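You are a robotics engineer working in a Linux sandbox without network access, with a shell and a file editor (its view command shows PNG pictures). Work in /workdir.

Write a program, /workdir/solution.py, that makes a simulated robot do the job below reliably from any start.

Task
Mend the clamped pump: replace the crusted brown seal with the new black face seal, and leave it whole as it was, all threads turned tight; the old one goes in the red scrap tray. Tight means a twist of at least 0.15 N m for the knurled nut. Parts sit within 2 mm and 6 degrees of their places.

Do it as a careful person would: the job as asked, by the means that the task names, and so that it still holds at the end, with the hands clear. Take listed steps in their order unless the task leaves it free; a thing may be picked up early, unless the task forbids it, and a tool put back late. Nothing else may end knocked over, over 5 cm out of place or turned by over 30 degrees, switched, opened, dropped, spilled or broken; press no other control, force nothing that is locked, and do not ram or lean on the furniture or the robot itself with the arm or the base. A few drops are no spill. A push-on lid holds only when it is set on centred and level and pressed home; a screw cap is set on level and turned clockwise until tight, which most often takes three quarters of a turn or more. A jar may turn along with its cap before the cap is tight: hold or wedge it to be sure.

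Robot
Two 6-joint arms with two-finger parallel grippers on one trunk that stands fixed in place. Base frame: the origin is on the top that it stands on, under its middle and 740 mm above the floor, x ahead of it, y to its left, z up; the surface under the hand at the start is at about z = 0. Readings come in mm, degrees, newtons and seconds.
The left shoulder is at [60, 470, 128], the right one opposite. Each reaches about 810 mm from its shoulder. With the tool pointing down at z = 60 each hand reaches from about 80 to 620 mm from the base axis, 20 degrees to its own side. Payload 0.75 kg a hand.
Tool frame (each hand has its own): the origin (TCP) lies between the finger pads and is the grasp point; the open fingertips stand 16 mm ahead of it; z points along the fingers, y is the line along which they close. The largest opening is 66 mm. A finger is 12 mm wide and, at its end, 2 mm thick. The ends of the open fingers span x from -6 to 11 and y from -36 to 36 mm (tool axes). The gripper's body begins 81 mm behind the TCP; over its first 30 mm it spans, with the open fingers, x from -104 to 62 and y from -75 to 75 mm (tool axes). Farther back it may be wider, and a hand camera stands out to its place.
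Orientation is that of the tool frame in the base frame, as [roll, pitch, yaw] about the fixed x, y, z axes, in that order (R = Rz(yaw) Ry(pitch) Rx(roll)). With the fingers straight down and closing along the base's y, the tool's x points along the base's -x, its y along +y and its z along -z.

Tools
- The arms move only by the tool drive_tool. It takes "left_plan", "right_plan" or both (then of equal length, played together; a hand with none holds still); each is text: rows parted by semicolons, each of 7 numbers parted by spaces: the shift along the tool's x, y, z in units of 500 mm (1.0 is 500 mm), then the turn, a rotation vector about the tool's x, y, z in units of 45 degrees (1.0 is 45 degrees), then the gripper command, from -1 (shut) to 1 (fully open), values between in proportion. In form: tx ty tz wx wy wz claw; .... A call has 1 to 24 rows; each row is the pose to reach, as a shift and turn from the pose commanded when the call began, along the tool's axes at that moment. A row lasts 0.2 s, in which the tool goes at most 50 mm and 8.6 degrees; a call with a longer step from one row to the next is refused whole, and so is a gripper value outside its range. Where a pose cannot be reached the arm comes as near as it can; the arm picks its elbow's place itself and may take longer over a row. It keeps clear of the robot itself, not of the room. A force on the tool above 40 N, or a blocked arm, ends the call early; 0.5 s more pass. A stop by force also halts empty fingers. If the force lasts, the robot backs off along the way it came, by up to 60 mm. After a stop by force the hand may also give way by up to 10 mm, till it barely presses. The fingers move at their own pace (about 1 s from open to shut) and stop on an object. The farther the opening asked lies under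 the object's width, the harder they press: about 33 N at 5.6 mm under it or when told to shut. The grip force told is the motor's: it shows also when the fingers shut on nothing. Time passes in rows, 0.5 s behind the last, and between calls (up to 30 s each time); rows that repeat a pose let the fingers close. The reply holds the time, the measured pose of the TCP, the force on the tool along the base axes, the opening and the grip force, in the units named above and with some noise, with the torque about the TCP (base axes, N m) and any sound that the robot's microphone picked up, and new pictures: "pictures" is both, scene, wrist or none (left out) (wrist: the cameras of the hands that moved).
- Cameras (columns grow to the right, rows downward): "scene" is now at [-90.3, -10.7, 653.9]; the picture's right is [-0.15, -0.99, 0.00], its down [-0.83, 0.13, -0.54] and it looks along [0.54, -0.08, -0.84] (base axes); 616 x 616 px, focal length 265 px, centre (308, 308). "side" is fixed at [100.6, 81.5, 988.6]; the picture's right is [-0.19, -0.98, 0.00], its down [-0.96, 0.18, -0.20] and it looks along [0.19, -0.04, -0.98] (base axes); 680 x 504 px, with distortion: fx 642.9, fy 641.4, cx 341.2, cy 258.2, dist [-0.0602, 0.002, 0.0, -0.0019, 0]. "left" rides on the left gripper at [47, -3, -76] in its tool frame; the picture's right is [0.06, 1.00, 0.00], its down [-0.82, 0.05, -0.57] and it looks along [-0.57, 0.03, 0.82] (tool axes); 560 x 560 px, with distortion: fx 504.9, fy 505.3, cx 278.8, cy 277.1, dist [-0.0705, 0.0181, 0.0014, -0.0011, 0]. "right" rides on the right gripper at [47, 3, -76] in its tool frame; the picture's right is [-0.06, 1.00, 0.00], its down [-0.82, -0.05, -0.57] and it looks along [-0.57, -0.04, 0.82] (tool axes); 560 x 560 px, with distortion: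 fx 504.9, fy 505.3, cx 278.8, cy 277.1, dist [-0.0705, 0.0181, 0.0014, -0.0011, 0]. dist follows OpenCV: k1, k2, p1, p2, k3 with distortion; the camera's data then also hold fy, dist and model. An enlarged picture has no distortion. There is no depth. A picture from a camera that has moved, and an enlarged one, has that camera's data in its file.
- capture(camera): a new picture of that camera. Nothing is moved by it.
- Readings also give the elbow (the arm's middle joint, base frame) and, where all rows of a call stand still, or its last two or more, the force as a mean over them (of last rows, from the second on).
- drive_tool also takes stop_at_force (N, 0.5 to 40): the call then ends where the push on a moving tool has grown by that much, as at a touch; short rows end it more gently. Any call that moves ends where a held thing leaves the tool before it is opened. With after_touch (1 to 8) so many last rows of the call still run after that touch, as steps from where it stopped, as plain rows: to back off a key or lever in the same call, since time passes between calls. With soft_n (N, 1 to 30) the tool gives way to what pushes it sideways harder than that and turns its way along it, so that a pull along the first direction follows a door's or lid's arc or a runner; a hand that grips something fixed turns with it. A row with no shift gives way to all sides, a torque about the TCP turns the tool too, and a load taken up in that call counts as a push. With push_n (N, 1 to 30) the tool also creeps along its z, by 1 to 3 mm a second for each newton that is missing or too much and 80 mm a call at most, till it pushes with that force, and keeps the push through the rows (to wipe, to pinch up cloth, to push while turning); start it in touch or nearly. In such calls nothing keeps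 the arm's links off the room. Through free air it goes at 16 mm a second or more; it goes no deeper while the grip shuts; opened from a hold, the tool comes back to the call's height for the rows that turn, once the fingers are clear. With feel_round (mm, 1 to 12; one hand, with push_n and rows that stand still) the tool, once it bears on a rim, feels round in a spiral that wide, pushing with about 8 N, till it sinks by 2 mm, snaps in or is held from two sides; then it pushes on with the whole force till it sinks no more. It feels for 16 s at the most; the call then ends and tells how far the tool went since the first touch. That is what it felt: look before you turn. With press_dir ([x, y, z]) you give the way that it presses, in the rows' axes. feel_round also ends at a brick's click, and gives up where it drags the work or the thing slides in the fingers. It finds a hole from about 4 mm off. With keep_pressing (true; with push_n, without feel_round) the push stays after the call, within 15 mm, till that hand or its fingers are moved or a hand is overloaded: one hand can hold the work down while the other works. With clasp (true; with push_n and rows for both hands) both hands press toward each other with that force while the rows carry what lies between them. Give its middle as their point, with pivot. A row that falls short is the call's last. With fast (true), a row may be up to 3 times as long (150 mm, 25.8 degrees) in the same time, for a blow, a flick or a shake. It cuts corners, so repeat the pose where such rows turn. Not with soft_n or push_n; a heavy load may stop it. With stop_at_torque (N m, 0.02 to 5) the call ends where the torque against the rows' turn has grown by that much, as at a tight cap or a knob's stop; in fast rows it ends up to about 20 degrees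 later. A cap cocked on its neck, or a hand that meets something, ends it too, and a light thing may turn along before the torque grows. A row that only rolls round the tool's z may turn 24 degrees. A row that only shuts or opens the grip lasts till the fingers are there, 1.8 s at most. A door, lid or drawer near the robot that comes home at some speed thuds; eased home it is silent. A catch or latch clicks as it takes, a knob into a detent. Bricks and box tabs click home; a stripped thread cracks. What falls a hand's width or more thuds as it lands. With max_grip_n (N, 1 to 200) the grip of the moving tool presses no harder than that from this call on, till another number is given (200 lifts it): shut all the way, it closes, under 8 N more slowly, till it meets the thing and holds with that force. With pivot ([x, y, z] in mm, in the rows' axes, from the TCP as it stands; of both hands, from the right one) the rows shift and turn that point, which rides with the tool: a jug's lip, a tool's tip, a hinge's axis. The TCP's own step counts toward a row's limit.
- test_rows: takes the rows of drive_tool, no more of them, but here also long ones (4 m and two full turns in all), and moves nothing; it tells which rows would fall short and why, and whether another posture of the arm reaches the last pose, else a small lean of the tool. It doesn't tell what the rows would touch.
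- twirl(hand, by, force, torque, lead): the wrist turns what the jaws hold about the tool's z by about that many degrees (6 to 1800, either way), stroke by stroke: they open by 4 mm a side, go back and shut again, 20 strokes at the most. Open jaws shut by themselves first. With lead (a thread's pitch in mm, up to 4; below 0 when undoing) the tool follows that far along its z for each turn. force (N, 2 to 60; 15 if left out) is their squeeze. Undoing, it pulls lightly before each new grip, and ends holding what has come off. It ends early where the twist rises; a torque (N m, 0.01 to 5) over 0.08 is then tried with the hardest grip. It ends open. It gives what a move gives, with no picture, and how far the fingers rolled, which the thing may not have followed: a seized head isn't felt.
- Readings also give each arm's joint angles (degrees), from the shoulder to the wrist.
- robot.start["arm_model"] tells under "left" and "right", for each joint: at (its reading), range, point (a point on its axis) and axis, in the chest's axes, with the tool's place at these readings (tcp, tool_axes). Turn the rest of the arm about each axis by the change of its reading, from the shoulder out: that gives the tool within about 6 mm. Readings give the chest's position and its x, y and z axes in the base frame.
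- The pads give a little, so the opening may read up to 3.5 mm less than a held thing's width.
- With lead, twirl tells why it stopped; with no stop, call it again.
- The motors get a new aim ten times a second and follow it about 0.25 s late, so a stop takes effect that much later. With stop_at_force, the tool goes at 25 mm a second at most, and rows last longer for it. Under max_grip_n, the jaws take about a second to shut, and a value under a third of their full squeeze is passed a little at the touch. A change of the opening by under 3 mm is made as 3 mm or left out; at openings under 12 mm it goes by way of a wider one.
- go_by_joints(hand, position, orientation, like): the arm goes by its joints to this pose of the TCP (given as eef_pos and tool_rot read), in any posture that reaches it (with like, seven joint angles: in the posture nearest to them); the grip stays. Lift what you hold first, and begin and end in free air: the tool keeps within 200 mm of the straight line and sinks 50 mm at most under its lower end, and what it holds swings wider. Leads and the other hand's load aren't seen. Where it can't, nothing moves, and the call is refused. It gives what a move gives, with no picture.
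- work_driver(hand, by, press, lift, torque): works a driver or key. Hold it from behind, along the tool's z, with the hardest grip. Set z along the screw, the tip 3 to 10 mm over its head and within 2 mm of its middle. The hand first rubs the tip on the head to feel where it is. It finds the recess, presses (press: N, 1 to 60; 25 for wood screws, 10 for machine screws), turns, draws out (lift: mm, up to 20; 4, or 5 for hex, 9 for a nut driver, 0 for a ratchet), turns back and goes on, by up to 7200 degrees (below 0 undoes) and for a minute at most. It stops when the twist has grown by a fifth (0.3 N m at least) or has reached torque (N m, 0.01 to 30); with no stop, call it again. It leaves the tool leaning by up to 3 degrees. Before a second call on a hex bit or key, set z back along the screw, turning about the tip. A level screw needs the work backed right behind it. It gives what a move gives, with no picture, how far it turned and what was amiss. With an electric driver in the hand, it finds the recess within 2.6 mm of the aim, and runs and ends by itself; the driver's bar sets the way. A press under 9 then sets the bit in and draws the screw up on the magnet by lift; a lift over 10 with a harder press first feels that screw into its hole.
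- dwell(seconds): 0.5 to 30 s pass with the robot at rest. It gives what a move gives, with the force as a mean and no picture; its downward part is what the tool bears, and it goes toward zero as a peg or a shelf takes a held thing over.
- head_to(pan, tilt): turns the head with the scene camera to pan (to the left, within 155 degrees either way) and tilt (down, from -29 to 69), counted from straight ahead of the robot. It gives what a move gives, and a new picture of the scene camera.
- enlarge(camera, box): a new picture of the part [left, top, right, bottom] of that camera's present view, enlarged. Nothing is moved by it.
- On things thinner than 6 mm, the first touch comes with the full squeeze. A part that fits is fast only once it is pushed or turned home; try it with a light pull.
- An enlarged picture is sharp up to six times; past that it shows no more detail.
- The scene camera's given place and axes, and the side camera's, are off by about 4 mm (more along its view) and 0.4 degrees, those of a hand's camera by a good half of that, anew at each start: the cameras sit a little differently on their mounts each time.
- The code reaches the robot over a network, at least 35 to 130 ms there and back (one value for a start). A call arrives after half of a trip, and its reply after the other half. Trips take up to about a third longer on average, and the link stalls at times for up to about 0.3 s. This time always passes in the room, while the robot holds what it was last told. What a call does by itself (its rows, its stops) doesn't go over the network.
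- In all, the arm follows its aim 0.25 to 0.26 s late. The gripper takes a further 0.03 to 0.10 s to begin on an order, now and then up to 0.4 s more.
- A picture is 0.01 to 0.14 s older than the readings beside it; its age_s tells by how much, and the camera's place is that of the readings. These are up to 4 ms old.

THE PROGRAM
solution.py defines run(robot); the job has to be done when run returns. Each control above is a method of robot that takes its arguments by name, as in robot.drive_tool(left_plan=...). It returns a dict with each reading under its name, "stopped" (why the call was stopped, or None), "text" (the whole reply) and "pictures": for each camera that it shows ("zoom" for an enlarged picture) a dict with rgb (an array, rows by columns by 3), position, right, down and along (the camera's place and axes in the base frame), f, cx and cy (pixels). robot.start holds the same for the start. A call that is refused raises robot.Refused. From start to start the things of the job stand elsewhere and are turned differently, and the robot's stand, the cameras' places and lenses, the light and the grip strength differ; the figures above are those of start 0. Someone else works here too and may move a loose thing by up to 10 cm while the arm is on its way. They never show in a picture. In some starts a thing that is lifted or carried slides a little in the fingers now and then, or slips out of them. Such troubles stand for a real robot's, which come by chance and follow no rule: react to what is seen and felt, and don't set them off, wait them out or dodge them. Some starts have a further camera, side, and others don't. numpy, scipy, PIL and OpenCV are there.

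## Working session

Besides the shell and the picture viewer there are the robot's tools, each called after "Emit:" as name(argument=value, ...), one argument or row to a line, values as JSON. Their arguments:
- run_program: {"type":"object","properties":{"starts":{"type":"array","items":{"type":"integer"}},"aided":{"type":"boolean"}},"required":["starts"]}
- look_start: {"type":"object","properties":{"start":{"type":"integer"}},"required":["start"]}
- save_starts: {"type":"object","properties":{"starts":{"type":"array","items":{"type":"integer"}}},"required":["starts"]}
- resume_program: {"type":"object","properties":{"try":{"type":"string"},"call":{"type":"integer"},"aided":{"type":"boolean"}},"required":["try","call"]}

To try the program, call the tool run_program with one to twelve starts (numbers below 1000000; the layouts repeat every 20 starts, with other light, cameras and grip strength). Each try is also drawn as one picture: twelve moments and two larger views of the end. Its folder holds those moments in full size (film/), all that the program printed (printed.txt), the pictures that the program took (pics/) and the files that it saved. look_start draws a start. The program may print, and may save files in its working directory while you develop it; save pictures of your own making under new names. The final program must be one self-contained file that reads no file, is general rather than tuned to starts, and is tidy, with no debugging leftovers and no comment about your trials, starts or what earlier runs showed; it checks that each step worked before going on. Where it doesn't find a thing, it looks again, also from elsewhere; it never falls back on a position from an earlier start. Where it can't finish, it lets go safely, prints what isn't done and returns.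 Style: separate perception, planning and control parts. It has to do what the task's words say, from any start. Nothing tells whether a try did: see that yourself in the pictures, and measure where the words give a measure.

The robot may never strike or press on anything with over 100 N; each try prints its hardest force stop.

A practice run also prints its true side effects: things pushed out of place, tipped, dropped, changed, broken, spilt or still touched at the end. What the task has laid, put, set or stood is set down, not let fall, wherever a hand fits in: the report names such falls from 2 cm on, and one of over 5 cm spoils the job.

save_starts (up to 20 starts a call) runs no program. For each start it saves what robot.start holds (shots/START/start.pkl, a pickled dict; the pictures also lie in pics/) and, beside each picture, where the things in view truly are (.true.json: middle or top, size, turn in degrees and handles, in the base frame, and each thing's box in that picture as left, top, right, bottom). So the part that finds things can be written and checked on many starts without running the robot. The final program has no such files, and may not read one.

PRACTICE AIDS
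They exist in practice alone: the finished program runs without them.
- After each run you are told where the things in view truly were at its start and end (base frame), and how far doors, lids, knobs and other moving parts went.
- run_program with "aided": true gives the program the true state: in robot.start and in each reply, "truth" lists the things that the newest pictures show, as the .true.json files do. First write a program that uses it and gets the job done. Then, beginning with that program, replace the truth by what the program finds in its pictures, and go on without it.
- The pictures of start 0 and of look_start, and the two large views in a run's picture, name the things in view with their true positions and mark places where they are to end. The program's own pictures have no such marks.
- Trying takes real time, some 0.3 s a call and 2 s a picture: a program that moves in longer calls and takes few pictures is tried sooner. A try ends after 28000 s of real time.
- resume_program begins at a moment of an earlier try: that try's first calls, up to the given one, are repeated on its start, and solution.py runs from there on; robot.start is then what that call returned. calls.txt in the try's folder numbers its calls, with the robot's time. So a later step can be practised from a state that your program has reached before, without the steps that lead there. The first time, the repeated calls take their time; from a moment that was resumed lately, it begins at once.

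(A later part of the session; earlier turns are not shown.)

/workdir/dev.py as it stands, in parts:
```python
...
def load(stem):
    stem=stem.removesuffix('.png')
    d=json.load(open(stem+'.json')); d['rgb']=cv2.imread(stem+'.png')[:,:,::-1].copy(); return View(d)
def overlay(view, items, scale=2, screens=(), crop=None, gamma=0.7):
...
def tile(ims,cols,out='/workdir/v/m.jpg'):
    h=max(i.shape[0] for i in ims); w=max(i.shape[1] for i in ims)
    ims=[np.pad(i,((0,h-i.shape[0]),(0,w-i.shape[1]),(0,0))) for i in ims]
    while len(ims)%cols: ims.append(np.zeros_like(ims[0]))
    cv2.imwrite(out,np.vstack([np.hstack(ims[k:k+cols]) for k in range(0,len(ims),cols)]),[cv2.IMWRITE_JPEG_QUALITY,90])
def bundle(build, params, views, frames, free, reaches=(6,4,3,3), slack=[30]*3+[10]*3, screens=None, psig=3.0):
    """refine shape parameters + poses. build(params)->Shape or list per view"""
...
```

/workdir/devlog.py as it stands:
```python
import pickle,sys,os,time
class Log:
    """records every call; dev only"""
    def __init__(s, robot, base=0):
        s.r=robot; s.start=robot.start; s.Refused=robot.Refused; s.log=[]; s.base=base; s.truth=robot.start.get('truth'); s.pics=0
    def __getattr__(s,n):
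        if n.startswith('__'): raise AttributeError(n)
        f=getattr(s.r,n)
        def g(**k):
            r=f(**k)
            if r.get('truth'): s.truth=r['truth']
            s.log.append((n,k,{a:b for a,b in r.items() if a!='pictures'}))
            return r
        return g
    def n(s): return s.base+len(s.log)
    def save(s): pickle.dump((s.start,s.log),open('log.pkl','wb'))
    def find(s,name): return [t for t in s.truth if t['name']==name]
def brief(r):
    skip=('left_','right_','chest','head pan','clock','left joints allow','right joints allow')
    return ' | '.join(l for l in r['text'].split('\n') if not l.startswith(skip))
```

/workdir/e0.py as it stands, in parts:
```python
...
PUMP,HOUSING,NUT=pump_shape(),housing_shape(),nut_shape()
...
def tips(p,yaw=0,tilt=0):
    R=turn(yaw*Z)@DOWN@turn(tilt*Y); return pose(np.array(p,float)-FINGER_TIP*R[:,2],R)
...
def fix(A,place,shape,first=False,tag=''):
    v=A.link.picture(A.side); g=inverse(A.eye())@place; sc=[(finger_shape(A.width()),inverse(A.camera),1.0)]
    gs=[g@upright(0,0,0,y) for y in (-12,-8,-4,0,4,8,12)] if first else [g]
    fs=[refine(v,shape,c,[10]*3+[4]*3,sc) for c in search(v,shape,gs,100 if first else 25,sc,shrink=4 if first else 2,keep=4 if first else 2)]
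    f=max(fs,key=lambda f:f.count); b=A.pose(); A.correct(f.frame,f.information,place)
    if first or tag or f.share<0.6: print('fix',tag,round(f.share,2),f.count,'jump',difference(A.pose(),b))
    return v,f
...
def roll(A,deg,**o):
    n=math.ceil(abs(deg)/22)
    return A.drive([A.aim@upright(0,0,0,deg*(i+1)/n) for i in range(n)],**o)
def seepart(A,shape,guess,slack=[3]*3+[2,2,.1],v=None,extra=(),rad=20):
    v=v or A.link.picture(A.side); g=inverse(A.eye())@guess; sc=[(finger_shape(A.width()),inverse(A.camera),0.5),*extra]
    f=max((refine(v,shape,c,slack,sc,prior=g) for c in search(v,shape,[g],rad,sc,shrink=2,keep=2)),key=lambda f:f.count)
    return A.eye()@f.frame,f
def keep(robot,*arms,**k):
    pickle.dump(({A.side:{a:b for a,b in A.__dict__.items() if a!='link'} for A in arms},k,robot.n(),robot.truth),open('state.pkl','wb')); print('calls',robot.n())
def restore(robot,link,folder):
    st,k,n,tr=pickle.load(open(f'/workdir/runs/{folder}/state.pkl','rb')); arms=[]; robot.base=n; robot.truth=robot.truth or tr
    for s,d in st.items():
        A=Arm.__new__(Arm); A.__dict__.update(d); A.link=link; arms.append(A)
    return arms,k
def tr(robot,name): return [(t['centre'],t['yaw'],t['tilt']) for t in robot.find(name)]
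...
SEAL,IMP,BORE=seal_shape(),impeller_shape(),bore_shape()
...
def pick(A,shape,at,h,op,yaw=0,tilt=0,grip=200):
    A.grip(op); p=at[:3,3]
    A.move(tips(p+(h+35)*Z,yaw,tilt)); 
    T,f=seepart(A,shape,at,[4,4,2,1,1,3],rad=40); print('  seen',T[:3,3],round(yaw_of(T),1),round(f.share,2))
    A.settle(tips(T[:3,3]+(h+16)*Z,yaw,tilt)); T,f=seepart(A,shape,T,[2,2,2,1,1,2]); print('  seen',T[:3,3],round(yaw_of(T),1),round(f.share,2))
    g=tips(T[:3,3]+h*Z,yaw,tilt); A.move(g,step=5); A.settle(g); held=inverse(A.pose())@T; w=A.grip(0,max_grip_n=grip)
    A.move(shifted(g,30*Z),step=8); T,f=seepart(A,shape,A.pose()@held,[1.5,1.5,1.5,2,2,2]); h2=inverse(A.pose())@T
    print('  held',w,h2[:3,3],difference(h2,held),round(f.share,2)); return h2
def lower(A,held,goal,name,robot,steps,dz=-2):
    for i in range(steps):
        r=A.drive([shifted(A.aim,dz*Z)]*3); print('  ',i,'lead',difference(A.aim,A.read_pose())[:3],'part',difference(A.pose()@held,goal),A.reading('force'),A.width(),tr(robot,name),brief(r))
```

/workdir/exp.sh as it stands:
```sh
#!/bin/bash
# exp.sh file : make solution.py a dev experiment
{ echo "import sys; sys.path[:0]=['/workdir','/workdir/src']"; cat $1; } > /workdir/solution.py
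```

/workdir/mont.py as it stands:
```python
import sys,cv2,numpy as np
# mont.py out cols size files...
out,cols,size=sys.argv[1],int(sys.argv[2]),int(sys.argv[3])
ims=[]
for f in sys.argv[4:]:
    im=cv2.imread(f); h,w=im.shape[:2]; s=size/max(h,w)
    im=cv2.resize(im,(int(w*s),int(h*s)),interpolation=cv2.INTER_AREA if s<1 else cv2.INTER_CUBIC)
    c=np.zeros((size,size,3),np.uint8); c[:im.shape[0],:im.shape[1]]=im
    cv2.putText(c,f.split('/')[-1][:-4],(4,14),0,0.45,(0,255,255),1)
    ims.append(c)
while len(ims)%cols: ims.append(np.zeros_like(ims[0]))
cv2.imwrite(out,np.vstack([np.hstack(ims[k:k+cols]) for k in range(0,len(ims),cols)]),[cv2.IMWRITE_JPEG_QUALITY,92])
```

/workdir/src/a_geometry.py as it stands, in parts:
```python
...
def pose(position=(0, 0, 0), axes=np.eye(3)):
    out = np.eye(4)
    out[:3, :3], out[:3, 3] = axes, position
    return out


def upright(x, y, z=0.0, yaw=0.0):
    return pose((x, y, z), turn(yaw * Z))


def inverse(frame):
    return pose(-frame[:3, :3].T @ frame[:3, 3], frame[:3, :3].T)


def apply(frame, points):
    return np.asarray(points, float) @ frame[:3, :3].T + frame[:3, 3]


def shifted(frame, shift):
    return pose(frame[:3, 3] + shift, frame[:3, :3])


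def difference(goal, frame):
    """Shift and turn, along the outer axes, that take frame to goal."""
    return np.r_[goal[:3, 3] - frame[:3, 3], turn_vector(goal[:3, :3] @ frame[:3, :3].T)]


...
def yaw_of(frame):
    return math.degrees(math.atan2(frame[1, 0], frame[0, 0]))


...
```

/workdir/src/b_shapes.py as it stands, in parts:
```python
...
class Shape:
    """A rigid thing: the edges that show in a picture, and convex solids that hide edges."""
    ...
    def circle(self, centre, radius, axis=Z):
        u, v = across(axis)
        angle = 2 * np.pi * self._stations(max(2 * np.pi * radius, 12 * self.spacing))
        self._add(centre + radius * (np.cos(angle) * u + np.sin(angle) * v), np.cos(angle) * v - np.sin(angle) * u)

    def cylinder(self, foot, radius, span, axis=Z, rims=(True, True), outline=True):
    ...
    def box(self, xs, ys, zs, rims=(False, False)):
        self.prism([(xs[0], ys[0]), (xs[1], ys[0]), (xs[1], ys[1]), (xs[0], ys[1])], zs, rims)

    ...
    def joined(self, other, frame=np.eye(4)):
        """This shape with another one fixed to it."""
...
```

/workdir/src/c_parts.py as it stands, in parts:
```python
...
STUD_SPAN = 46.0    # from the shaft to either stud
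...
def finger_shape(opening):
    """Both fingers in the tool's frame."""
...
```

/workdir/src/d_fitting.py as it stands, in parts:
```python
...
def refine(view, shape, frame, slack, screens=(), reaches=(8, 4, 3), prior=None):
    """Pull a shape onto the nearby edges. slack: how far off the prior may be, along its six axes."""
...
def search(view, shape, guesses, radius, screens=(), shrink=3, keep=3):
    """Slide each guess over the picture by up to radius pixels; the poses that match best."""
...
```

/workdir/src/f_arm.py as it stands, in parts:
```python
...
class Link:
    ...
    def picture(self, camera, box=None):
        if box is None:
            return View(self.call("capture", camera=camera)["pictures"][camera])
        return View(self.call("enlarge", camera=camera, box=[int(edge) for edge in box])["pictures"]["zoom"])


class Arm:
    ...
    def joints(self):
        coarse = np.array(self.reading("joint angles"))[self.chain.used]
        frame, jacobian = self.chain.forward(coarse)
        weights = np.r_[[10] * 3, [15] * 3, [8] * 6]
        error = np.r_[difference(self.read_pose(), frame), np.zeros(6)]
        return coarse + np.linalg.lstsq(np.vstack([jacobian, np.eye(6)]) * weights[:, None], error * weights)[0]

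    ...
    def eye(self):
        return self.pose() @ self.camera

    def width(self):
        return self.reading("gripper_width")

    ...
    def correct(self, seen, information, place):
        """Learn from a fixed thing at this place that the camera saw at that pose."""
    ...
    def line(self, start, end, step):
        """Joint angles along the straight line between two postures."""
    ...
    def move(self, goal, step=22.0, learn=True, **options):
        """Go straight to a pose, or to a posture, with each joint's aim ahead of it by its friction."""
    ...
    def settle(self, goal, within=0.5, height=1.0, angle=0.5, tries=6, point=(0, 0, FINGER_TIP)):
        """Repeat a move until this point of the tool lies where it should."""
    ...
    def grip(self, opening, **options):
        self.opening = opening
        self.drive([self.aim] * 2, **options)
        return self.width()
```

```bash
cd /workdir && cat > e3m.py <<'E'
def main(robot,link):
    (A,B),k=restore(robot,link,'014_start4'); place,spots,sg,s=k['place'],k['spots'],k['sg'],k['s']
    A.move(tips(apply(place,[0,0,150]))); A.move(tips(spots[2]+150*Z))
    held=pick(A,HOUSING,upright(*spots[2]),42,44)
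    A.move(tips(spots[2]+175*Z)); goal=place@upright(0,0,74); at=lambda z: shifted(goal,z*Z)@inverse(held)
    WITH=PUMP.joined(IMP,upright(0,0,86))
    def look():
        v=link.picture(A.side); T,f=seepart(A,HOUSING,A.pose()@held,[1.5,1.5,1.5,2,2,2],v=v); h=inverse(A.pose())@T
        sc=[(finger_shape(A.width()),inverse(A.camera),1.0),(HOUSING,f.frame,1.0)]; g=inverse(A.eye())@place
        f2=refine(v,WITH,g,[3]*3+[1]*3,sc); b=A.pose(); A.correct(f2.frame,f2.information,place)
        print('look',difference(h,held),round(f.share,2),f2.count,round(f2.share,2),difference(A.pose(),b)); return h
    A.move(at(55)); held=look(); A.settle(at(42)); held=look(); A.settle(at(36)); held=look(); A.move(at(24),step=3); A.settle(at(22)); held=look(); A.settle(at(21)); print(difference(A.pose()@held,goal),tr(robot,'pump housing'))
    A.move(at(8),step=3); print(difference(A.pose()@held,goal)); lower(A,held,goal,'pump housing',robot,12)
    link.picture(A.side); A.move(A.pose(),learn=False); A.grip(44); A.move(tips(apply(place,[0,0,160])),step=6); fix(A,place,BODY,tag='b'); print(tr(robot,'pump housing'))
    A.move(tips(spots[0]+160*Z))
    held=pick(A,NUT,upright(*spots[0]),4,34)
    A.move(tips(spots[0]+150*Z)); goal=place@upright(0,-46,112)
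    A.move(at(30)); roll(A,-150-A.joints()[5]); goal=goal@upright(0,0,0,yaw_of(A.pose())-180)
    A.settle(at(16)); fix(A,place,BODY,tag='n'); T,f=seepart(A,NUT,A.pose()@held,[1.5,1.5,1.5,2,2,.1]); print(difference(inverse(A.pose())@T,held)); held=inverse(A.pose())@T
    A.settle(at(13)); A.move(at(8),step=2); lower(A,held,goal,'knurled nut',robot,7)
    keep(robot,A,B,place=place,spots=spots,sg=sg,s=s,held=held,goal=goal)
E
cat e0.py e3m.py > e3.py; ./exp.sh e3.py
```

```text
(no output)
```

Emit:
resume_program(
  try="014_start4",
  call=479,
  aided=true,
)

```text
start 4: the program ran to its end; ended at 857 s after 99 calls; force stops 1, the hardest at 49 N; side effects: none; picture: runs/015_start4/film.png
truly, at the start (base frame, mm): black face seal middle [323.0, 94.0, 6.0], turned -141.0 degrees; pump housing middle [272.0, -50.0, 105.0], turned -90.0 degrees; pump impeller middle [285.0, -50.0, 96.0], turned -90.0 degrees; knurled nut middle [285.0, -4.0, 118.0], turned -90.0 degrees; knurled nut middle [285.0, -96.0, 118.0], turned -90.0 degrees; scrap top [225.0, -330.0, 4.0], turned -90.0 degrees; leaflet middle [536.0, -167.0, 133.0], turned -94.0 degrees; red scrap tray middle [225.0, -330.0, 14.0], turned -90.0 degrees; hose clip middle [575.0, 510.0, 6.0], turned -20.0 degrees; pipe elbow middle [615.0, 370.0, 24.0], turned -60.0 degrees
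truly, at the end (base frame, mm): black face seal middle [285.0, -50.0, 80.0], turned -143.0 degrees; pump housing middle [302.0, -154.0, 40.0], turned -147.0 degrees; pump impeller middle [285.0, -50.0, 96.0], turned -80.0 degrees; knurled nut middle [309.0, -185.0, 6.0], turned -118.0 degrees; knurled nut middle [273.0, -193.0, 10.0], turned -76.0 degrees; crusted brown seal middle [222.0, -330.0, 10.0], turned -90.0 degrees; scrap top [225.0, -330.0, 4.0], turned -90.0 degrees; leaflet middle [536.0, -167.0, 133.0], turned -94.0 degrees; red scrap tray middle [225.0, -330.0, 14.0], turned -90.0 degrees
0, -153.0, 38.0], -143.0, 119)] 
   7 lead [ 2.79 -0.05 13.08] part [ 0.42  0.02 -3.83  0.21 -0.07  0.08] [4.3, 6.5, 2.9] 0.0 [([287.0, -153.0, 38.0], -143.0, 119)] 
   8 lead [ 2.79 -0.25 12.88] part [ 0.5   0.21 -5.63  0.21 -0.15  0.09] [4.4, 6.2, 3.2] 0.0 [([287.0, -153.0, 38.0], -143.0, 119)] 
   9 lead [ 2.49 -0.55 12.08] part [ 0.86  0.66 -6.83  0.36 -0.19  0.16] [2.7, 5.8, 3.6] 0.0 [([287.0, -153.0, 38.0], -143.0, 119)] 
   10 lead [ 2.49 -0.85 11.48] part [ 0.89  1.06 -8.25  0.48 -0.22  0.17] [3.0, 4.5, 2.8] 0.0 [([287.0, -153.0, 38.0], -143.0, 119)] 
   11 lead [ 2.19 -0.55 10.38] part [ 1.28  0.75 -9.14  0.46 -0.3   0.17] [2.8, 3.7, 3.2] 0.0 [([287.0, -153.0, 38.0], -143.0, 119)] 
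fix b 0.41 215 jump [ 0.11  0.31  0.09  0.07 -0.09 -0.02]
[([287.0, -153.0, 38.0], -143.0, 119)]
  seen [ 255.99 -178.17   -1.3 ] -0.0 0.33
  seen [ 254.78 -173.42   -0.16] -0.0 0.3
  held 0.0 [-0.11  0.5  21.02] [-0.57  1.37 -0.15  0.59 -0.3  -0.01] 0.41
fix n 0.27 85 jump [-0.33 -0.31  1.69 -0.13 -0.12  0.18]
[-0.12  0.62  0.17 -0.01 -0.4  -0.01]
   0 lead [10.28 -5.3  -8.54] part [ 0.91  0.62  7.06  0.11 -0.03  0.09] [3.3, 5.1, 2.5] 0.0 [([309.0, -185.0, 6.0], -118.0, 0), ([273.0, -193.0, 10.0], -76.0, 90)] stops so far: 1, the hardest at 49 N
   1 lead [ 10.38  -5.3  -10.54] part [ 0.81  0.63  7.05  0.13 -0.03  0.09] [1.7, 3.2, 5.3] 0.0 [([309.0, -185.0, 6.0], -118.0, 0), ([273.0, -193.0, 10.0], -76.0, 90)] stops so far: 1, the hardest at 49 N
   2 lead [ 10.38  -5.3  -12.54] part [ 0.84  0.65  7.07  0.19 -0.11  0.1 ] [2.7, 4.1, 10.6] 0.0 [([309.0, -185.0, 6.0], -118.0, 0), ([273.0, -193.0, 10.0], -76.0, 90)] stops so far: 1, the hardest at 49 N
   3 lead [ 10.38  -5.3  -14.54] part [ 0.85  0.69  7.09  0.33 -0.17  0.1 ] [0.7, 2.5, 12.0] 0.0 [([309.0, -185.0, 6.0], -118.0, 0), ([273.0, -193.0, 10.0], -76.0, 90)] stops so far: 1, the hardest at 49 N
   4 lead [ 10.38  -5.2  -16.54] part [ 0.89  0.66  7.12  0.51 -0.29  0.11] [1.0, 2.1, 13.4] 0.0 [([309.0, -185.0, 6.0], -118.0, 0), ([273.0, -193.0, 10.0], -76.0, 90)] stops so far: 1, the hardest at 49 N
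   5 lead [ 10.48  -5.1  -18.44] part [ 0.86  0.69  7.07  0.81 -0.47  0.12] [-0.9, 1.0, 16.7] 0.0 [([309.0, -185.0, 6.0], -118.0, 0), ([273.0, -193.0, 10.0], -76.0, 90)] stops so far: 1, the hardest at 49 N
   6 lead [ 10.48  -5.   -20.44] part [ 0.9   0.65  7.11  1.   -0.6   0.12] [1.1, -0.6, 17.2] 0.0 [([309.0, -185.0, 6.0], -118.0, 0), ([273.0, -193.0, 10.0], -76.0, 90)] stops so far: 1, the hardest at 49 N
calls 578
```

```bash
cd /workdir && cut -c1-210 runs/015_start4/printed.txt | head -24
```

```text
  seen [ 154.77 -140.75   -0.37] -0.0 0.9
  seen [ 154.88 -140.64   -0.28] -0.1 0.91
  held 26.9 [-0.12  0.32 57.67] [-0.12 -0.17  0.08 -0.28 -0.16  0.49] 0.94
look [ 2.03 -2.3   0.37 -1.9  -2.34 -0.61] 0.24 142 0.87 [ 0.42  0.25 -0.02 -0.01 -0.04 -0.01]
look [ 1.32 -2.45 -0.3  -0.24 -2.15 -1.15] 0.24 93 0.85 [-0.24  0.21  0.02  0.04  0.01  0.  ]
look [-1.33 -2.76 -0.35  1.12 -0.23 -1.33] 0.25 85 0.83 [ 0.12 -0.38 -0.06 -0.04 -0.02 -0.  ]
look [-1.92 -2.65 -0.93  0.01 -1.58 -0.27] 0.28 87 0.82 [-0.32 -0.12  0.16 -0.03  0.03  0.04]
[ 0.09 -0.28 20.7  -0.13  0.03 -0.08] [([287.0, -153.0, 38.0], -143.0, 119)]
[0.17 0.32 8.48 0.09 0.08 0.25]
   0 lead [ 2.59 -0.25 14.78] part [0.48 0.04 8.48 0.04 0.06 0.25] [2.9, 3.3, 2.1] 0.0 [([287.0, -153.0, 38.0], -143.0, 119)] 
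   1 lead [ 2.19 -0.85 14.28] part [ 0.99  0.74  6.97  0.16 -0.07  0.24] [4.2, 6.1, 3.7] 0.0 [([287.0, -153.0, 38.0], -143.0, 119)] 
   2 lead [ 2.19 -0.95 12.68] part [ 1.    0.94  6.56  0.24 -0.08  0.14] [3.7, 5.4, 4.0] 0.0 [([287.0, -153.0, 38.0], -143.0, 119)] 
   3 lead [ 1.99 -0.95 12.68] part [ 1.3   1.    4.57  0.29 -0.17  0.13] [3.2, 5.2, 3.3] 0.0 [([287.0, -153.0, 38.0], -143.0, 119)] 
   4 lead [ 1.69 -1.45 11.98] part [ 1.63  1.62  3.25  0.42 -0.22  0.12] [3.6, 4.2, 3.6] 0.0 [([287.0, -153.0, 38.0], -143.0, 119)] 
   5 lead [ 1.99 -1.15 12.28] part [ 1.33  1.3   0.96  0.38 -0.2   0.12] [3.7, 4.8, 3.2] 0.0 [([287.0, -153.0, 38.0], -143.0, 119)] 
   6 lead [ 2.59 -0.25 13.18] part [ 0.6   0.2  -1.92  0.19 -0.06  0.06] [1.4, 3.6, 2.3] 0.0 [([287.0, -153.0, 38.0], -143.0, 119)] 
   7 lead [ 2.79 -0.05 13.08] part [ 0.42  0.02 -3.83  0.21 -0.07  0.08] [4.3, 6.5, 2.9] 0.0 [([287.0, -153.0, 38.0], -143.0, 119)] 
   8 lead [ 2.79 -0.25 12.88] part [ 0.5   0.21 -5.63  0.21 -0.15  0.09] [4.4, 6.2, 3.2] 0.0 [([287.0, -153.0, 38.0], -143.0, 119)] 
   9 lead [ 2.49 -0.55 12.08] part [ 0.86  0.66 -6.83  0.36 -0.19  0.16] [2.7, 5.8, 3.6] 0.0 [([287.0, -153.0, 38.0], -143.0, 119)] 
   10 lead [ 2.49 -0.85 11.48] part [ 0.89  1.06 -8.25  0.48 -0.22  0.17] [3.0, 4.5, 2.8] 0.0 [([287.0, -153.0, 38.0], -143.0, 119)] 
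   11 lead [ 2.19 -0.55 10.38] part [ 1.28  0.75 -9.14  0.46 -0.3   0.17] [2.8, 3.7, 3.2] 0.0 [([287.0, -153.0, 38.0], -143.0, 119)] 
fix b 0.41 215 jump [ 0.11  0.31  0.09  0.07 -0.09 -0.02]
[([287.0, -153.0, 38.0], -143.0, 119)]
  seen [ 255.99 -178.17   -1.3 ] -0.0 0.33
```

```bash
cd /workdir && cat > lg.py <<'E'
import pickle,sys
sys.path.insert(0,'/workdir')
from devlog import brief
start,log=pickle.load(open(f'runs/{sys.argv[1]}/log.pkl','rb')); a,b=int(sys.argv[2]),int(sys.argv[3]); name=sys.argv[4] if len(sys.argv)>4 else None
for i,(n,k,r) in list(enumerate(log))[a:b]:
    s='left' if 'left_plan' in k or k.get('hand')=='left' or k.get('camera')=='left' else 'right'
    t=[(t['centre'],t['yaw'],t['tilt']) for t in r.get('truth') or [] if t['name']==name]
    print(i,n,s[0],len(k.get(s+'_plan','').split(';')),r.get('clock'),r.get(s+'_eef_pos'),r.get(s+'_gripper_width'),r.get(s+'_force'),t,brief(r)[:150] if n!='capture' else '')
E
python lg.py 015_start4 8 22 'pump housing'; grep -n "" runs/015_start4/calls.txt | head -3
```

```text
8 drive_tool r 4 733.9 [158.7, -148.4, 74.5] 43.7 [0.6, 2.8, 0.9] [([141.0, -140.0, 31.0], -90.0, 0)] 
9 drive_tool r 4 735.4 [159.7, -148.7, 74.4] 43.7 [1.0, 2.1, -0.8] [([141.0, -140.0, 31.0], -90.0, 0)] 
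10 drive_tool r 4 736.8 [159.9, -149.0, 74.4] 43.7 [0.5, 0.8, -2.4] [([141.0, -140.0, 31.0], -90.0, 0)] 
11 capture r 1 None None None None [([141.0, -140.0, 31.0], -90.0, 0)] 
12 drive_tool r 7 739.0 [158.7, -149.3, 59.1] 43.7 [-2.1, -3.9, -1.3] [([141.0, -140.0, 31.0], -90.0, 0)] 
13 drive_tool r 4 740.5 [158.9, -148.5, 58.6] 43.7 [-1.0, -1.0, -1.3] [([141.0, -140.0, 31.0], -90.0, 0)] 
14 drive_tool r 4 741.9 [159.4, -149.3, 58.0] 43.7 [0.1, 0.1, -1.7] [([141.0, -140.0, 31.0], -90.0, 0)] 
15 drive_tool r 2 743.3 [159.3, -149.6, 58.3] 26.9 [-0.5, -4.1, 0.2] [([141.0, -141.0, 31.0], -91.0, 0)] 
16 drive_tool r 7 745.5 [159.1, -148.4, 87.6] 26.9 [1.1, 4.6, -0.7] [([141.0, -139.0, 60.0], -91.0, 0)] 
17 capture r 1 None None None None [([141.0, -139.0, 60.0], -91.0, 0)] 
18 drive_tool r 8 748.0 [159.6, -146.7, 192.1] 0.0 [0.0, 0.3, 0.4] [([288.0, -152.0, 38.0], -143.0, 119)] stopped in row 7 (right hand): the held thing left the tool; the commanded pose is now the measured one
19 drive_tool r 12 751.0 [289.0, -58.4, 184.2] 0.0 [2.8, 5.4, 2.1] [([287.0, -153.0, 38.0], -143.0, 119)] 
20 capture r 1 None None None None [([287.0, -153.0, 38.0], -143.0, 119)] 
21 drive_tool r 4 752.6 [291.5, -54.9, 173.7] 0.0 [-4.7, -8.0, -4.9] [([287.0, -153.0, 38.0], -143.0, 119)] 
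1:1 0.8 s go_by_joints
2:2 1.7 s go_by_joints
3:3 4.7 s drive_tool
```

```bash
cd /workdir && sed -i 's/    A.move(tips(spots\[2\]+175\*Z)); goal=/    assert not A.move(tips(spots[2]+175*Z),step=12)["stopped"]; goal=/' e3m.py && cat e0.py e3m.py > e3.py; ./exp.sh e3.py; grep -c assert solution.py
```

```text
1
```

Emit:
resume_program(
  try="014_start4",
  call=479,
  aided=true,
)

```text
start 4: the program ran to its end; ended at 847 s after 92 calls; force stops 0; side effects: wp nut1 is still touched; picture: runs/016_start4/film.png
truly, at the start (base frame, mm): black face seal middle [323.0, 94.0, 6.0], turned -141.0 degrees; pump housing middle [272.0, -50.0, 105.0], turned -90.0 degrees; pump impeller middle [285.0, -50.0, 96.0], turned -90.0 degrees; knurled nut middle [285.0, -4.0, 118.0], turned -90.0 degrees; knurled nut middle [285.0, -96.0, 118.0], turned -90.0 degrees; scrap top [225.0, -330.0, 4.0], turned -90.0 degrees; leaflet middle [536.0, -167.0, 133.0], turned -94.0 degrees; red scrap tray middle [225.0, -330.0, 14.0], turned -90.0 degrees; hose clip middle [575.0, 510.0, 6.0], turned -20.0 degrees; pipe elbow middle [615.0, 370.0, 24.0], turned -60.0 degrees
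truly, at the end (base frame, mm): pump housing middle [274.0, -50.0, 114.0], turned -86.0 degrees; pump impeller middle [285.0, -50.0, 96.0], turned -76.0 degrees; knurled nut middle [304.0, -181.0, 6.0], turned -100.0 degrees; knurled nut middle [288.0, -92.0, 136.0], turned 123.0 degrees; crusted brown seal middle [222.0, -330.0, 10.0], turned -90.0 degrees; scrap top [225.0, -330.0, 4.0], turned -90.0 degrees; leaflet middle [536.0, -167.0, 133.0], turned -94.0 degrees; red scrap tray middle [225.0, -330.0, 14.0], turned -90.0 degrees
16.7] 27.6 [([274.0, -51.0, 119.0], -86.0, 4)] 
   5 lead [ 0.82 -0.15 -1.68] part [ 3.34  2.3  12.19  1.63 -1.28 -0.45] [4.4, 10.4, 17.2] 27.8 [([274.0, -51.0, 119.0], -86.0, 5)] 
   6 lead [ 0.92 -0.35 -3.08] part [ 3.27  2.61 11.6   1.74 -1.31 -0.38] [6.1, 9.5, 17.7] 28.1 [([274.0, -51.0, 118.0], -86.0, 6)] 
   7 lead [ 0.82 -0.45 -4.78] part [ 3.45  2.72 11.31  1.75 -1.39 -0.37] [1.8, 1.9, 11.9] 28.1 [([274.0, -51.0, 118.0], -86.0, 6)] 
   8 lead [ 0.72 -0.75 -6.18] part [ 3.56  3.1  10.74  1.82 -1.41 -0.37] [3.9, 7.5, 18.3] 28.3 [([274.0, -51.0, 118.0], -86.0, 6)] 
   9 lead [ 0.72 -0.75 -7.68] part [ 3.59  3.31 10.27  2.04 -1.44 -0.39] [5.8, 10.2, 19.7] 28.3 [([274.0, -51.0, 117.0], -86.0, 7)] 
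   10 lead [ 0.52 -0.55 -9.58] part [ 3.93  3.3  10.21  2.23 -1.56 -0.38] [4.9, 9.3, 21.6] 28.3 [([274.0, -51.0, 117.0], -86.0, 7)] 
   11 lead [  0.52  -0.45 -11.58] part [ 4.05  3.39 10.26  2.4  -1.68 -0.38] [4.3, 7.5, 23.7] 28.3 [([274.0, -51.0, 117.0], -86.0, 7)] 
fix b 0.38 205 jump [-2.55 -0.53 -4.27  0.37 -0.98  0.27]
[([274.0, -50.0, 114.0], -87.0, 11)]
  seen [ 254.63 -179.24   -6.51] 0.0 0.9
  seen [ 253.97 -179.03   -6.68] 0.0 0.93
  held 20.9 [ 0.49 -0.03 20.38] [ 0.19 -0.18  0.03 -0.08  1.02 -0.02] 0.9
fix n 0.47 125 jump [-0.1  -0.97 -4.79 -0.66  0.82 -0.85]
[ 0.09 -0.02 -0.21  0.32  0.2  -0.01]
   0 lead [ 2.69  1.06 10.15] part [-0.72  0.13  9.    0.11  0.01  0.24] [0.5, 0.1, 1.2] 20.9 [([304.0, -181.0, 6.0], -100.0, 0), ([287.0, -94.0, 137.0], 123.0, 4)] 
   1 lead [1.99 0.06 8.35] part [ 0.03  1.25  8.86  0.43 -0.15  0.22] [2.5, 3.4, 1.3] 20.9 [([304.0, -181.0, 6.0], -100.0, 0), ([288.0, -93.0, 137.0], 123.0, 3)] 
   2 lead [ 1.79 -0.54  6.85] part [ 0.27  1.93  8.39  0.61 -0.27  0.23] [4.5, 6.3, 8.8] 20.9 [([304.0, -181.0, 6.0], -100.0, 0), ([288.0, -92.0, 137.0], 123.0, 3)] 
   3 lead [ 1.59 -0.74  4.95] part [ 0.49  2.16  8.3   0.69 -0.36  0.23] [5.2, 7.4, 10.2] 20.9 [([304.0, -181.0, 6.0], -100.0, 0), ([288.0, -92.0, 136.0], 123.0, 3)] 
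   4 lead [ 1.59 -0.84  3.05] part [ 0.55  2.36  8.25  1.02 -0.54  0.22] [6.3, 9.0, 12.3] 20.9 [([304.0, -181.0, 6.0], -100.0, 0), ([288.0, -92.0, 136.0], 123.0, 3)] 
   5 lead [ 1.49 -0.94  1.15] part [ 0.71  2.58  8.21  1.29 -0.67  0.14] [4.8, 7.8, 13.3] 20.9 [([304.0, -181.0, 6.0], -100.0, 0), ([288.0, -92.0, 136.0], 123.0, 3)] 
   6 lead [ 1.49 -0.94 -0.75] part [ 0.79  2.71  8.17  1.69 -0.94  0.14] [6.1, 9.0, 14.5] 20.9 [([304.0, -181.0, 6.0], -100.0, 0), ([288.0, -92.0, 136.0], 123.0, 2)] 
calls 571
```

```bash
cd /workdir && cut -c1-210 runs/016_start4/printed.txt | head -24
```

```text
  seen [ 154.7  -140.67   -0.47] -0.0 0.88
  seen [ 154.78 -140.62   -0.19] -0.2 0.92
  held 26.9 [-0.45  0.14 58.09] [-0.26  0.4  -0.02 -0.04 -0.11 -0.31] 0.94
look [-1.11 -0.14  0.88  0.18 -1.71  0.03] 0.85 209 0.9 [ 0.42  0.21  0.01  0.05 -0.1  -0.01]
look [-0.02 -0.02 -0.02  0.03 -0.03  0.05] 0.82 206 0.91 [-0.17 -0.05  0.06  0.05 -0.03 -0.02]
look [-0.01 -0.01 -0.02  0.01 -0.02 -0.07] 0.84 191 0.92 [-0.22 -0.25 -0.17 -0.02 -0.01  0.01]
look [-0.03  0.03 -0.01 -0.03 -0.03 -0.14] 0.83 166 0.91 [ 0.03 -0.13  0.05 -0.01 -0.    0.  ]
[-0.13 -0.02 21.51  0.09  0.04  0.07] [([272.0, -51.0, 126.0], -85.0, 0)]
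[ 2.49  0.94 14.99  0.7  -0.74 -0.35]
   0 lead [1.12 0.35 5.22] part [ 2.63  1.05 15.13  0.91 -0.88 -0.35] [7.1, 11.5, 12.0] 27.1 [([274.0, -51.0, 121.0], -86.0, 2)] 
   1 lead [1.12 0.35 3.22] part [ 2.64  1.12 15.15  0.97 -0.88 -0.36] [5.2, 7.9, 13.6] 27.1 [([274.0, -51.0, 121.0], -86.0, 2)] 
   2 lead [0.92 0.35 2.12] part [ 2.95  1.23 14.27  1.07 -0.99 -0.36] [4.6, 8.1, 14.5] 27.4 [([274.0, -51.0, 120.0], -86.0, 3)] 
   3 lead [0.92 0.35 0.22] part [ 2.99  1.4  14.21  1.23 -1.02 -0.37] [5.4, 9.3, 16.1] 27.4 [([274.0, -51.0, 120.0], -86.0, 3)] 
   4 lead [ 0.52 -0.25 -0.58] part [ 3.51  2.14 13.03  1.39 -1.16 -0.37] [5.8, 9.0, 16.7] 27.6 [([274.0, -51.0, 119.0], -86.0, 4)] 
   5 lead [ 0.82 -0.15 -1.68] part [ 3.34  2.3  12.19  1.63 -1.28 -0.45] [4.4, 10.4, 17.2] 27.8 [([274.0, -51.0, 119.0], -86.0, 5)] 
   6 lead [ 0.92 -0.35 -3.08] part [ 3.27  2.61 11.6   1.74 -1.31 -0.38] [6.1, 9.5, 17.7] 28.1 [([274.0, -51.0, 118.0], -86.0, 6)] 
   7 lead [ 0.82 -0.45 -4.78] part [ 3.45  2.72 11.31  1.75 -1.39 -0.37] [1.8, 1.9, 11.9] 28.1 [([274.0, -51.0, 118.0], -86.0, 6)] 
   8 lead [ 0.72 -0.75 -6.18] part [ 3.56  3.1  10.74  1.82 -1.41 -0.37] [3.9, 7.5, 18.3] 28.3 [([274.0, -51.0, 118.0], -86.0, 6)] 
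   9 lead [ 0.72 -0.75 -7.68] part [ 3.59  3.31 10.27  2.04 -1.44 -0.39] [5.8, 10.2, 19.7] 28.3 [([274.0, -51.0, 117.0], -86.0, 7)] 
   10 lead [ 0.52 -0.55 -9.58] part [ 3.93  3.3  10.21  2.23 -1.56 -0.38] [4.9, 9.3, 21.6] 28.3 [([274.0, -51.0, 117.0], -86.0, 7)] 
   11 lead [  0.52  -0.45 -11.58] part [ 4.05  3.39 10.26  2.4  -1.68 -0.38] [4.3, 7.5, 23.7] 28.3 [([274.0, -51.0, 117.0], -86.0, 7)] 
fix b 0.38 205 jump [-2.55 -0.53 -4.27  0.37 -0.98  0.27]
[([274.0, -50.0, 114.0], -87.0, 11)]
  seen [ 254.63 -179.24   -6.51] 0.0 0.9
```

```bash
cd /workdir && ls runs/016_start4/pics/*.png | xargs -n1 basename | tr '\n' ' '; python mont.py v/m.jpg 3 560 $(ls runs/016_start4/pics/*.png | sed -n '1p;3p;4p;7p;11p;13p'); python lg.py 016_start4 15 24 'pump housing'
```

```text
537_right.png 542_right.png 549_right.png 553_right.png 556_right.png 558_right.png 566_right.png 574_right.png 589_right.png 593_right.png 598_right.png 603_right.png 609_right.png 616_right.png 617_right.png 15 capture r 1 None None None None [([141.0, -139.0, 60.0], -90.0, 0)] 
16 drive_tool r 12 745.6 [158.8, -148.5, 191.2] 26.9 [-0.4, -2.1, -2.8] [([141.0, -141.0, 162.0], -86.0, 2)] 
17 drive_tool r 12 748.8 [289.8, -59.5, 188.0] 26.9 [0.6, 0.5, -0.5] [([273.0, -53.0, 159.0], -86.0, 2)] 
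18 capture r 1 None None None None [([274.0, -52.0, 159.0], -86.0, 2)] 
19 drive_tool r 4 750.5 [288.7, -57.7, 175.9] 26.9 [-0.5, -1.3, -2.5] [([271.0, -51.0, 147.0], -86.0, 0)] 
20 capture r 1 None None None None [([271.0, -51.0, 147.0], -86.0, 0)] 
21 drive_tool r 4 752.1 [289.8, -58.7, 169.4] 26.9 [0.6, 1.9, -1.6] [([273.0, -52.0, 141.0], -85.0, 0)] 
22 drive_tool r 4 753.5 [289.6, -59.2, 168.0] 26.9 [3.0, 4.1, 0.9] [([272.0, -52.0, 140.0], -85.0, 0)] 
23 drive_tool r 4 754.9 [289.8, -57.7, 169.0] 26.9 [3.3, 4.8, 1.3] [([272.0, -51.0, 141.0], -85.0, 0)] 
```

View /workdir/v/m.jpg

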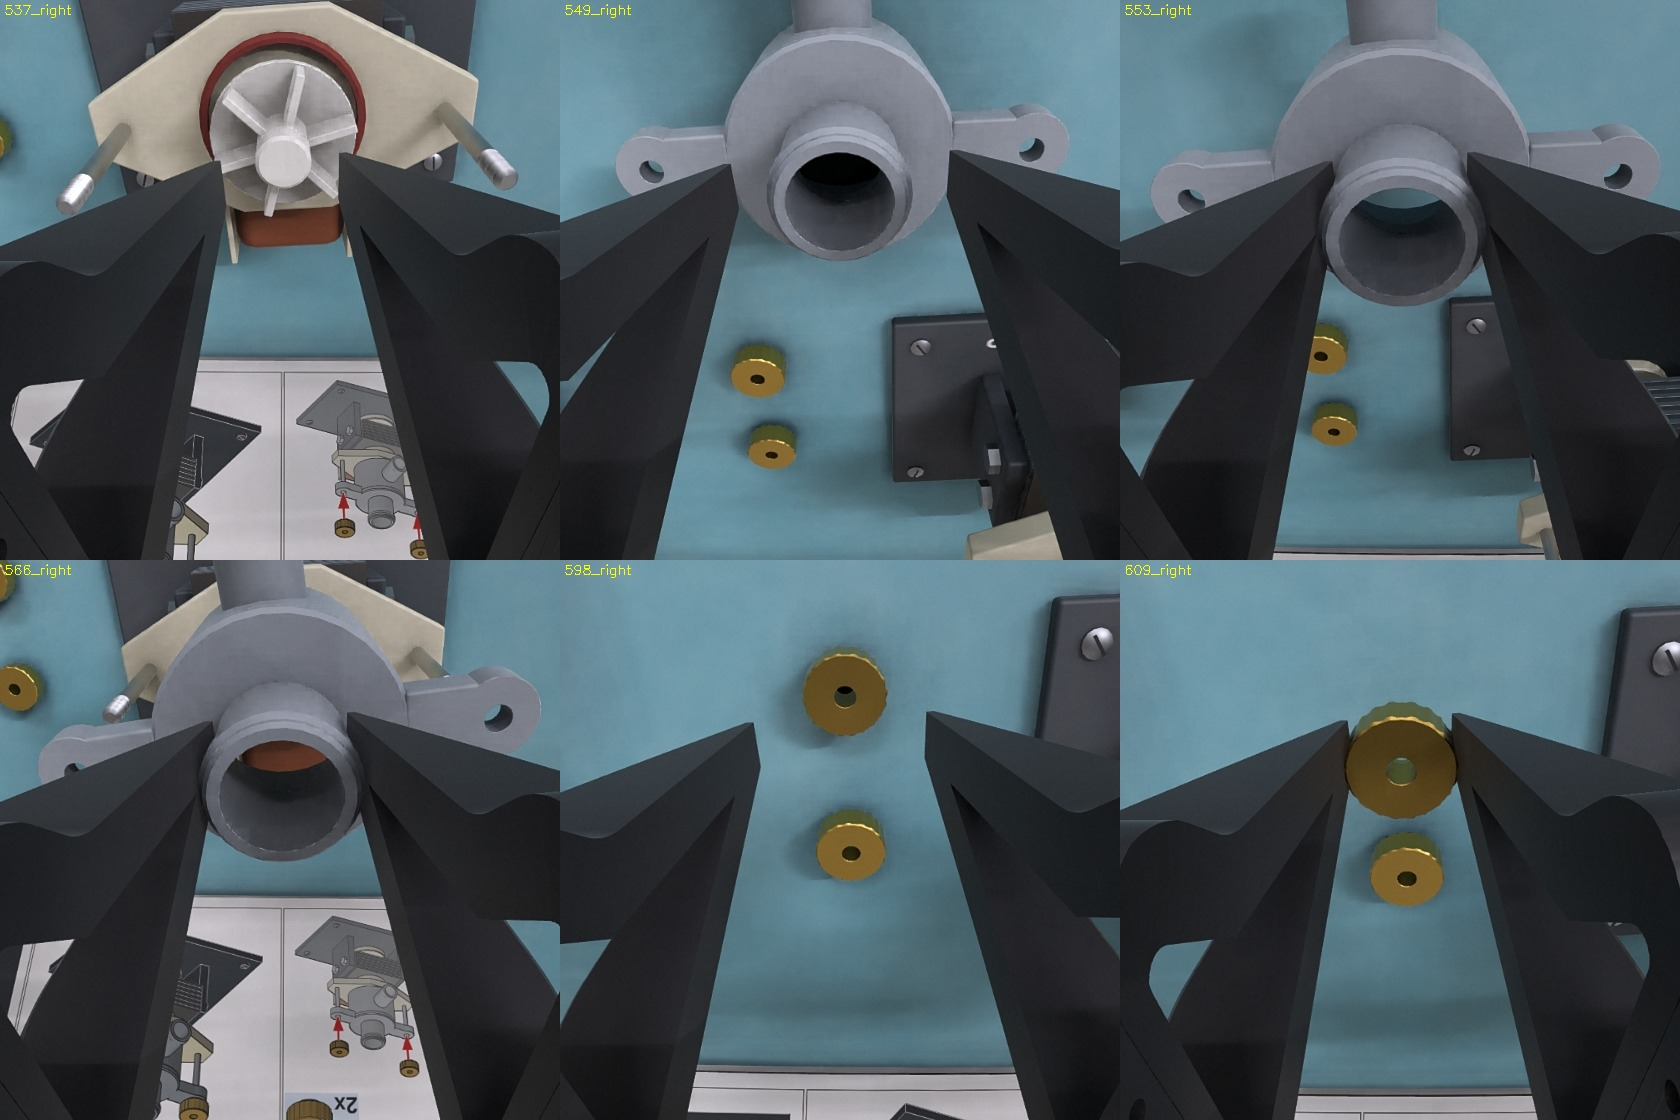

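```bash
cd /workdir && cat > ba7.py <<'E'
from dev import *
from c_parts import *
def build(p):
    shape = Shape(1.5)
    shape.cylinder((0, 0, 0), p['r'], (0, p['z']))
    shape.circle((0, 0, p['z2']), p['r2'])
    shape.cylinder((0, 0, 0), p['ri'], (37.4, 58), rims=(False, False))
    shape.cylinder((0, 0, 0), p['rb'], (58, p['zb']), rims=(False, True), outline=False)
    shape.cylinder((0, 0, 0), p['rt'], (58.9, 62), rims=(False, True), outline=False)
    shape.circle((0, 0, 62), p['rh'])
    shape.cylinder((0, 0, 18.9), 9.5, (27, 50), axis=-X, rims=(False, False))
    shape.cylinder((0, 0, 18.9), 10.25, (50.5, 54), axis=-X, rims=(True, False), outline=False)
    for side in (-1, 1):
        shape.box((-p['w'], p['w']), sorted((side * 27, side * STUD_SPAN)), (p['e0'], p['e1']))
        shape.cylinder((0, side * STUD_SPAN, 0), p['er'], (p['e0'], p['e1']), outline=False)
        shape.circle((0, side * STUD_SPAN, p['e2']), p['hr'])
        for x in (-p['w'], p['w']):
            for z in (p['e0'], p['e1']):
                shape.line((x, side * 28, z), (x, side * 40, z))
    return shape
p=dict(r=27.95,z=37.4,z2=38.9,r2=27,ri=14.05,rb=15,zb=58.9,rt=13.2,rh=10.9,w=7.7,e0=30.2,e1=38,e2=38,er=9,hr=3)
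R='runs/016_start4/pics/'
vs=[load(R+n) for n in ['542_right','549_right','553_right']]+[load('runs/010_start4/pics/216_right'),load('runs/010_start4/pics/196_right'),load('runs/010_start4/pics/187_right')]
pl=[upright(155,-140),upright(155,-140),upright(155,-140,29),upright(155,-140),upright(285,-50,74),upright(285,-50,74)]
fr=[]
for v,q in zip(vs,pl):
    g=inverse(v.reported)@q; sh=build(p)
    f=max((refine(v,sh,c,[10]*3+[3,3,3]) for c in search(v,sh,[g@upright(0,0,0,y) for y in range(-12,13,3)],100,shrink=3,keep=6)),key=lambda f:f.count); fr.append(f.frame)
p,fr=bundle(build,p,vs,fr,list(p),reaches=(8,6,4,3,3))
tile([overlay(v,[(build(p),f)],scale=1) for v,f in zip(vs,fr)],3)
E
python ba7.py
```

```text
shares [0.89 0.84 0.75 0.88 0.73 0.86]
r=27.95(0.02) z=37.30(0.08) z2=39.30(0.07) r2=27.00(0.02) ri=14.09(0.03) rb=14.94(0.02) zb=58.58(0.06) rt=13.20(0.02) rh=10.90(0.02) w=7.81(0.03) e0=30.58(0.11) e1=38.11(0.06) e2=38.37(0.09) er=8.99(0.02) hr=2.90(0.03)
```

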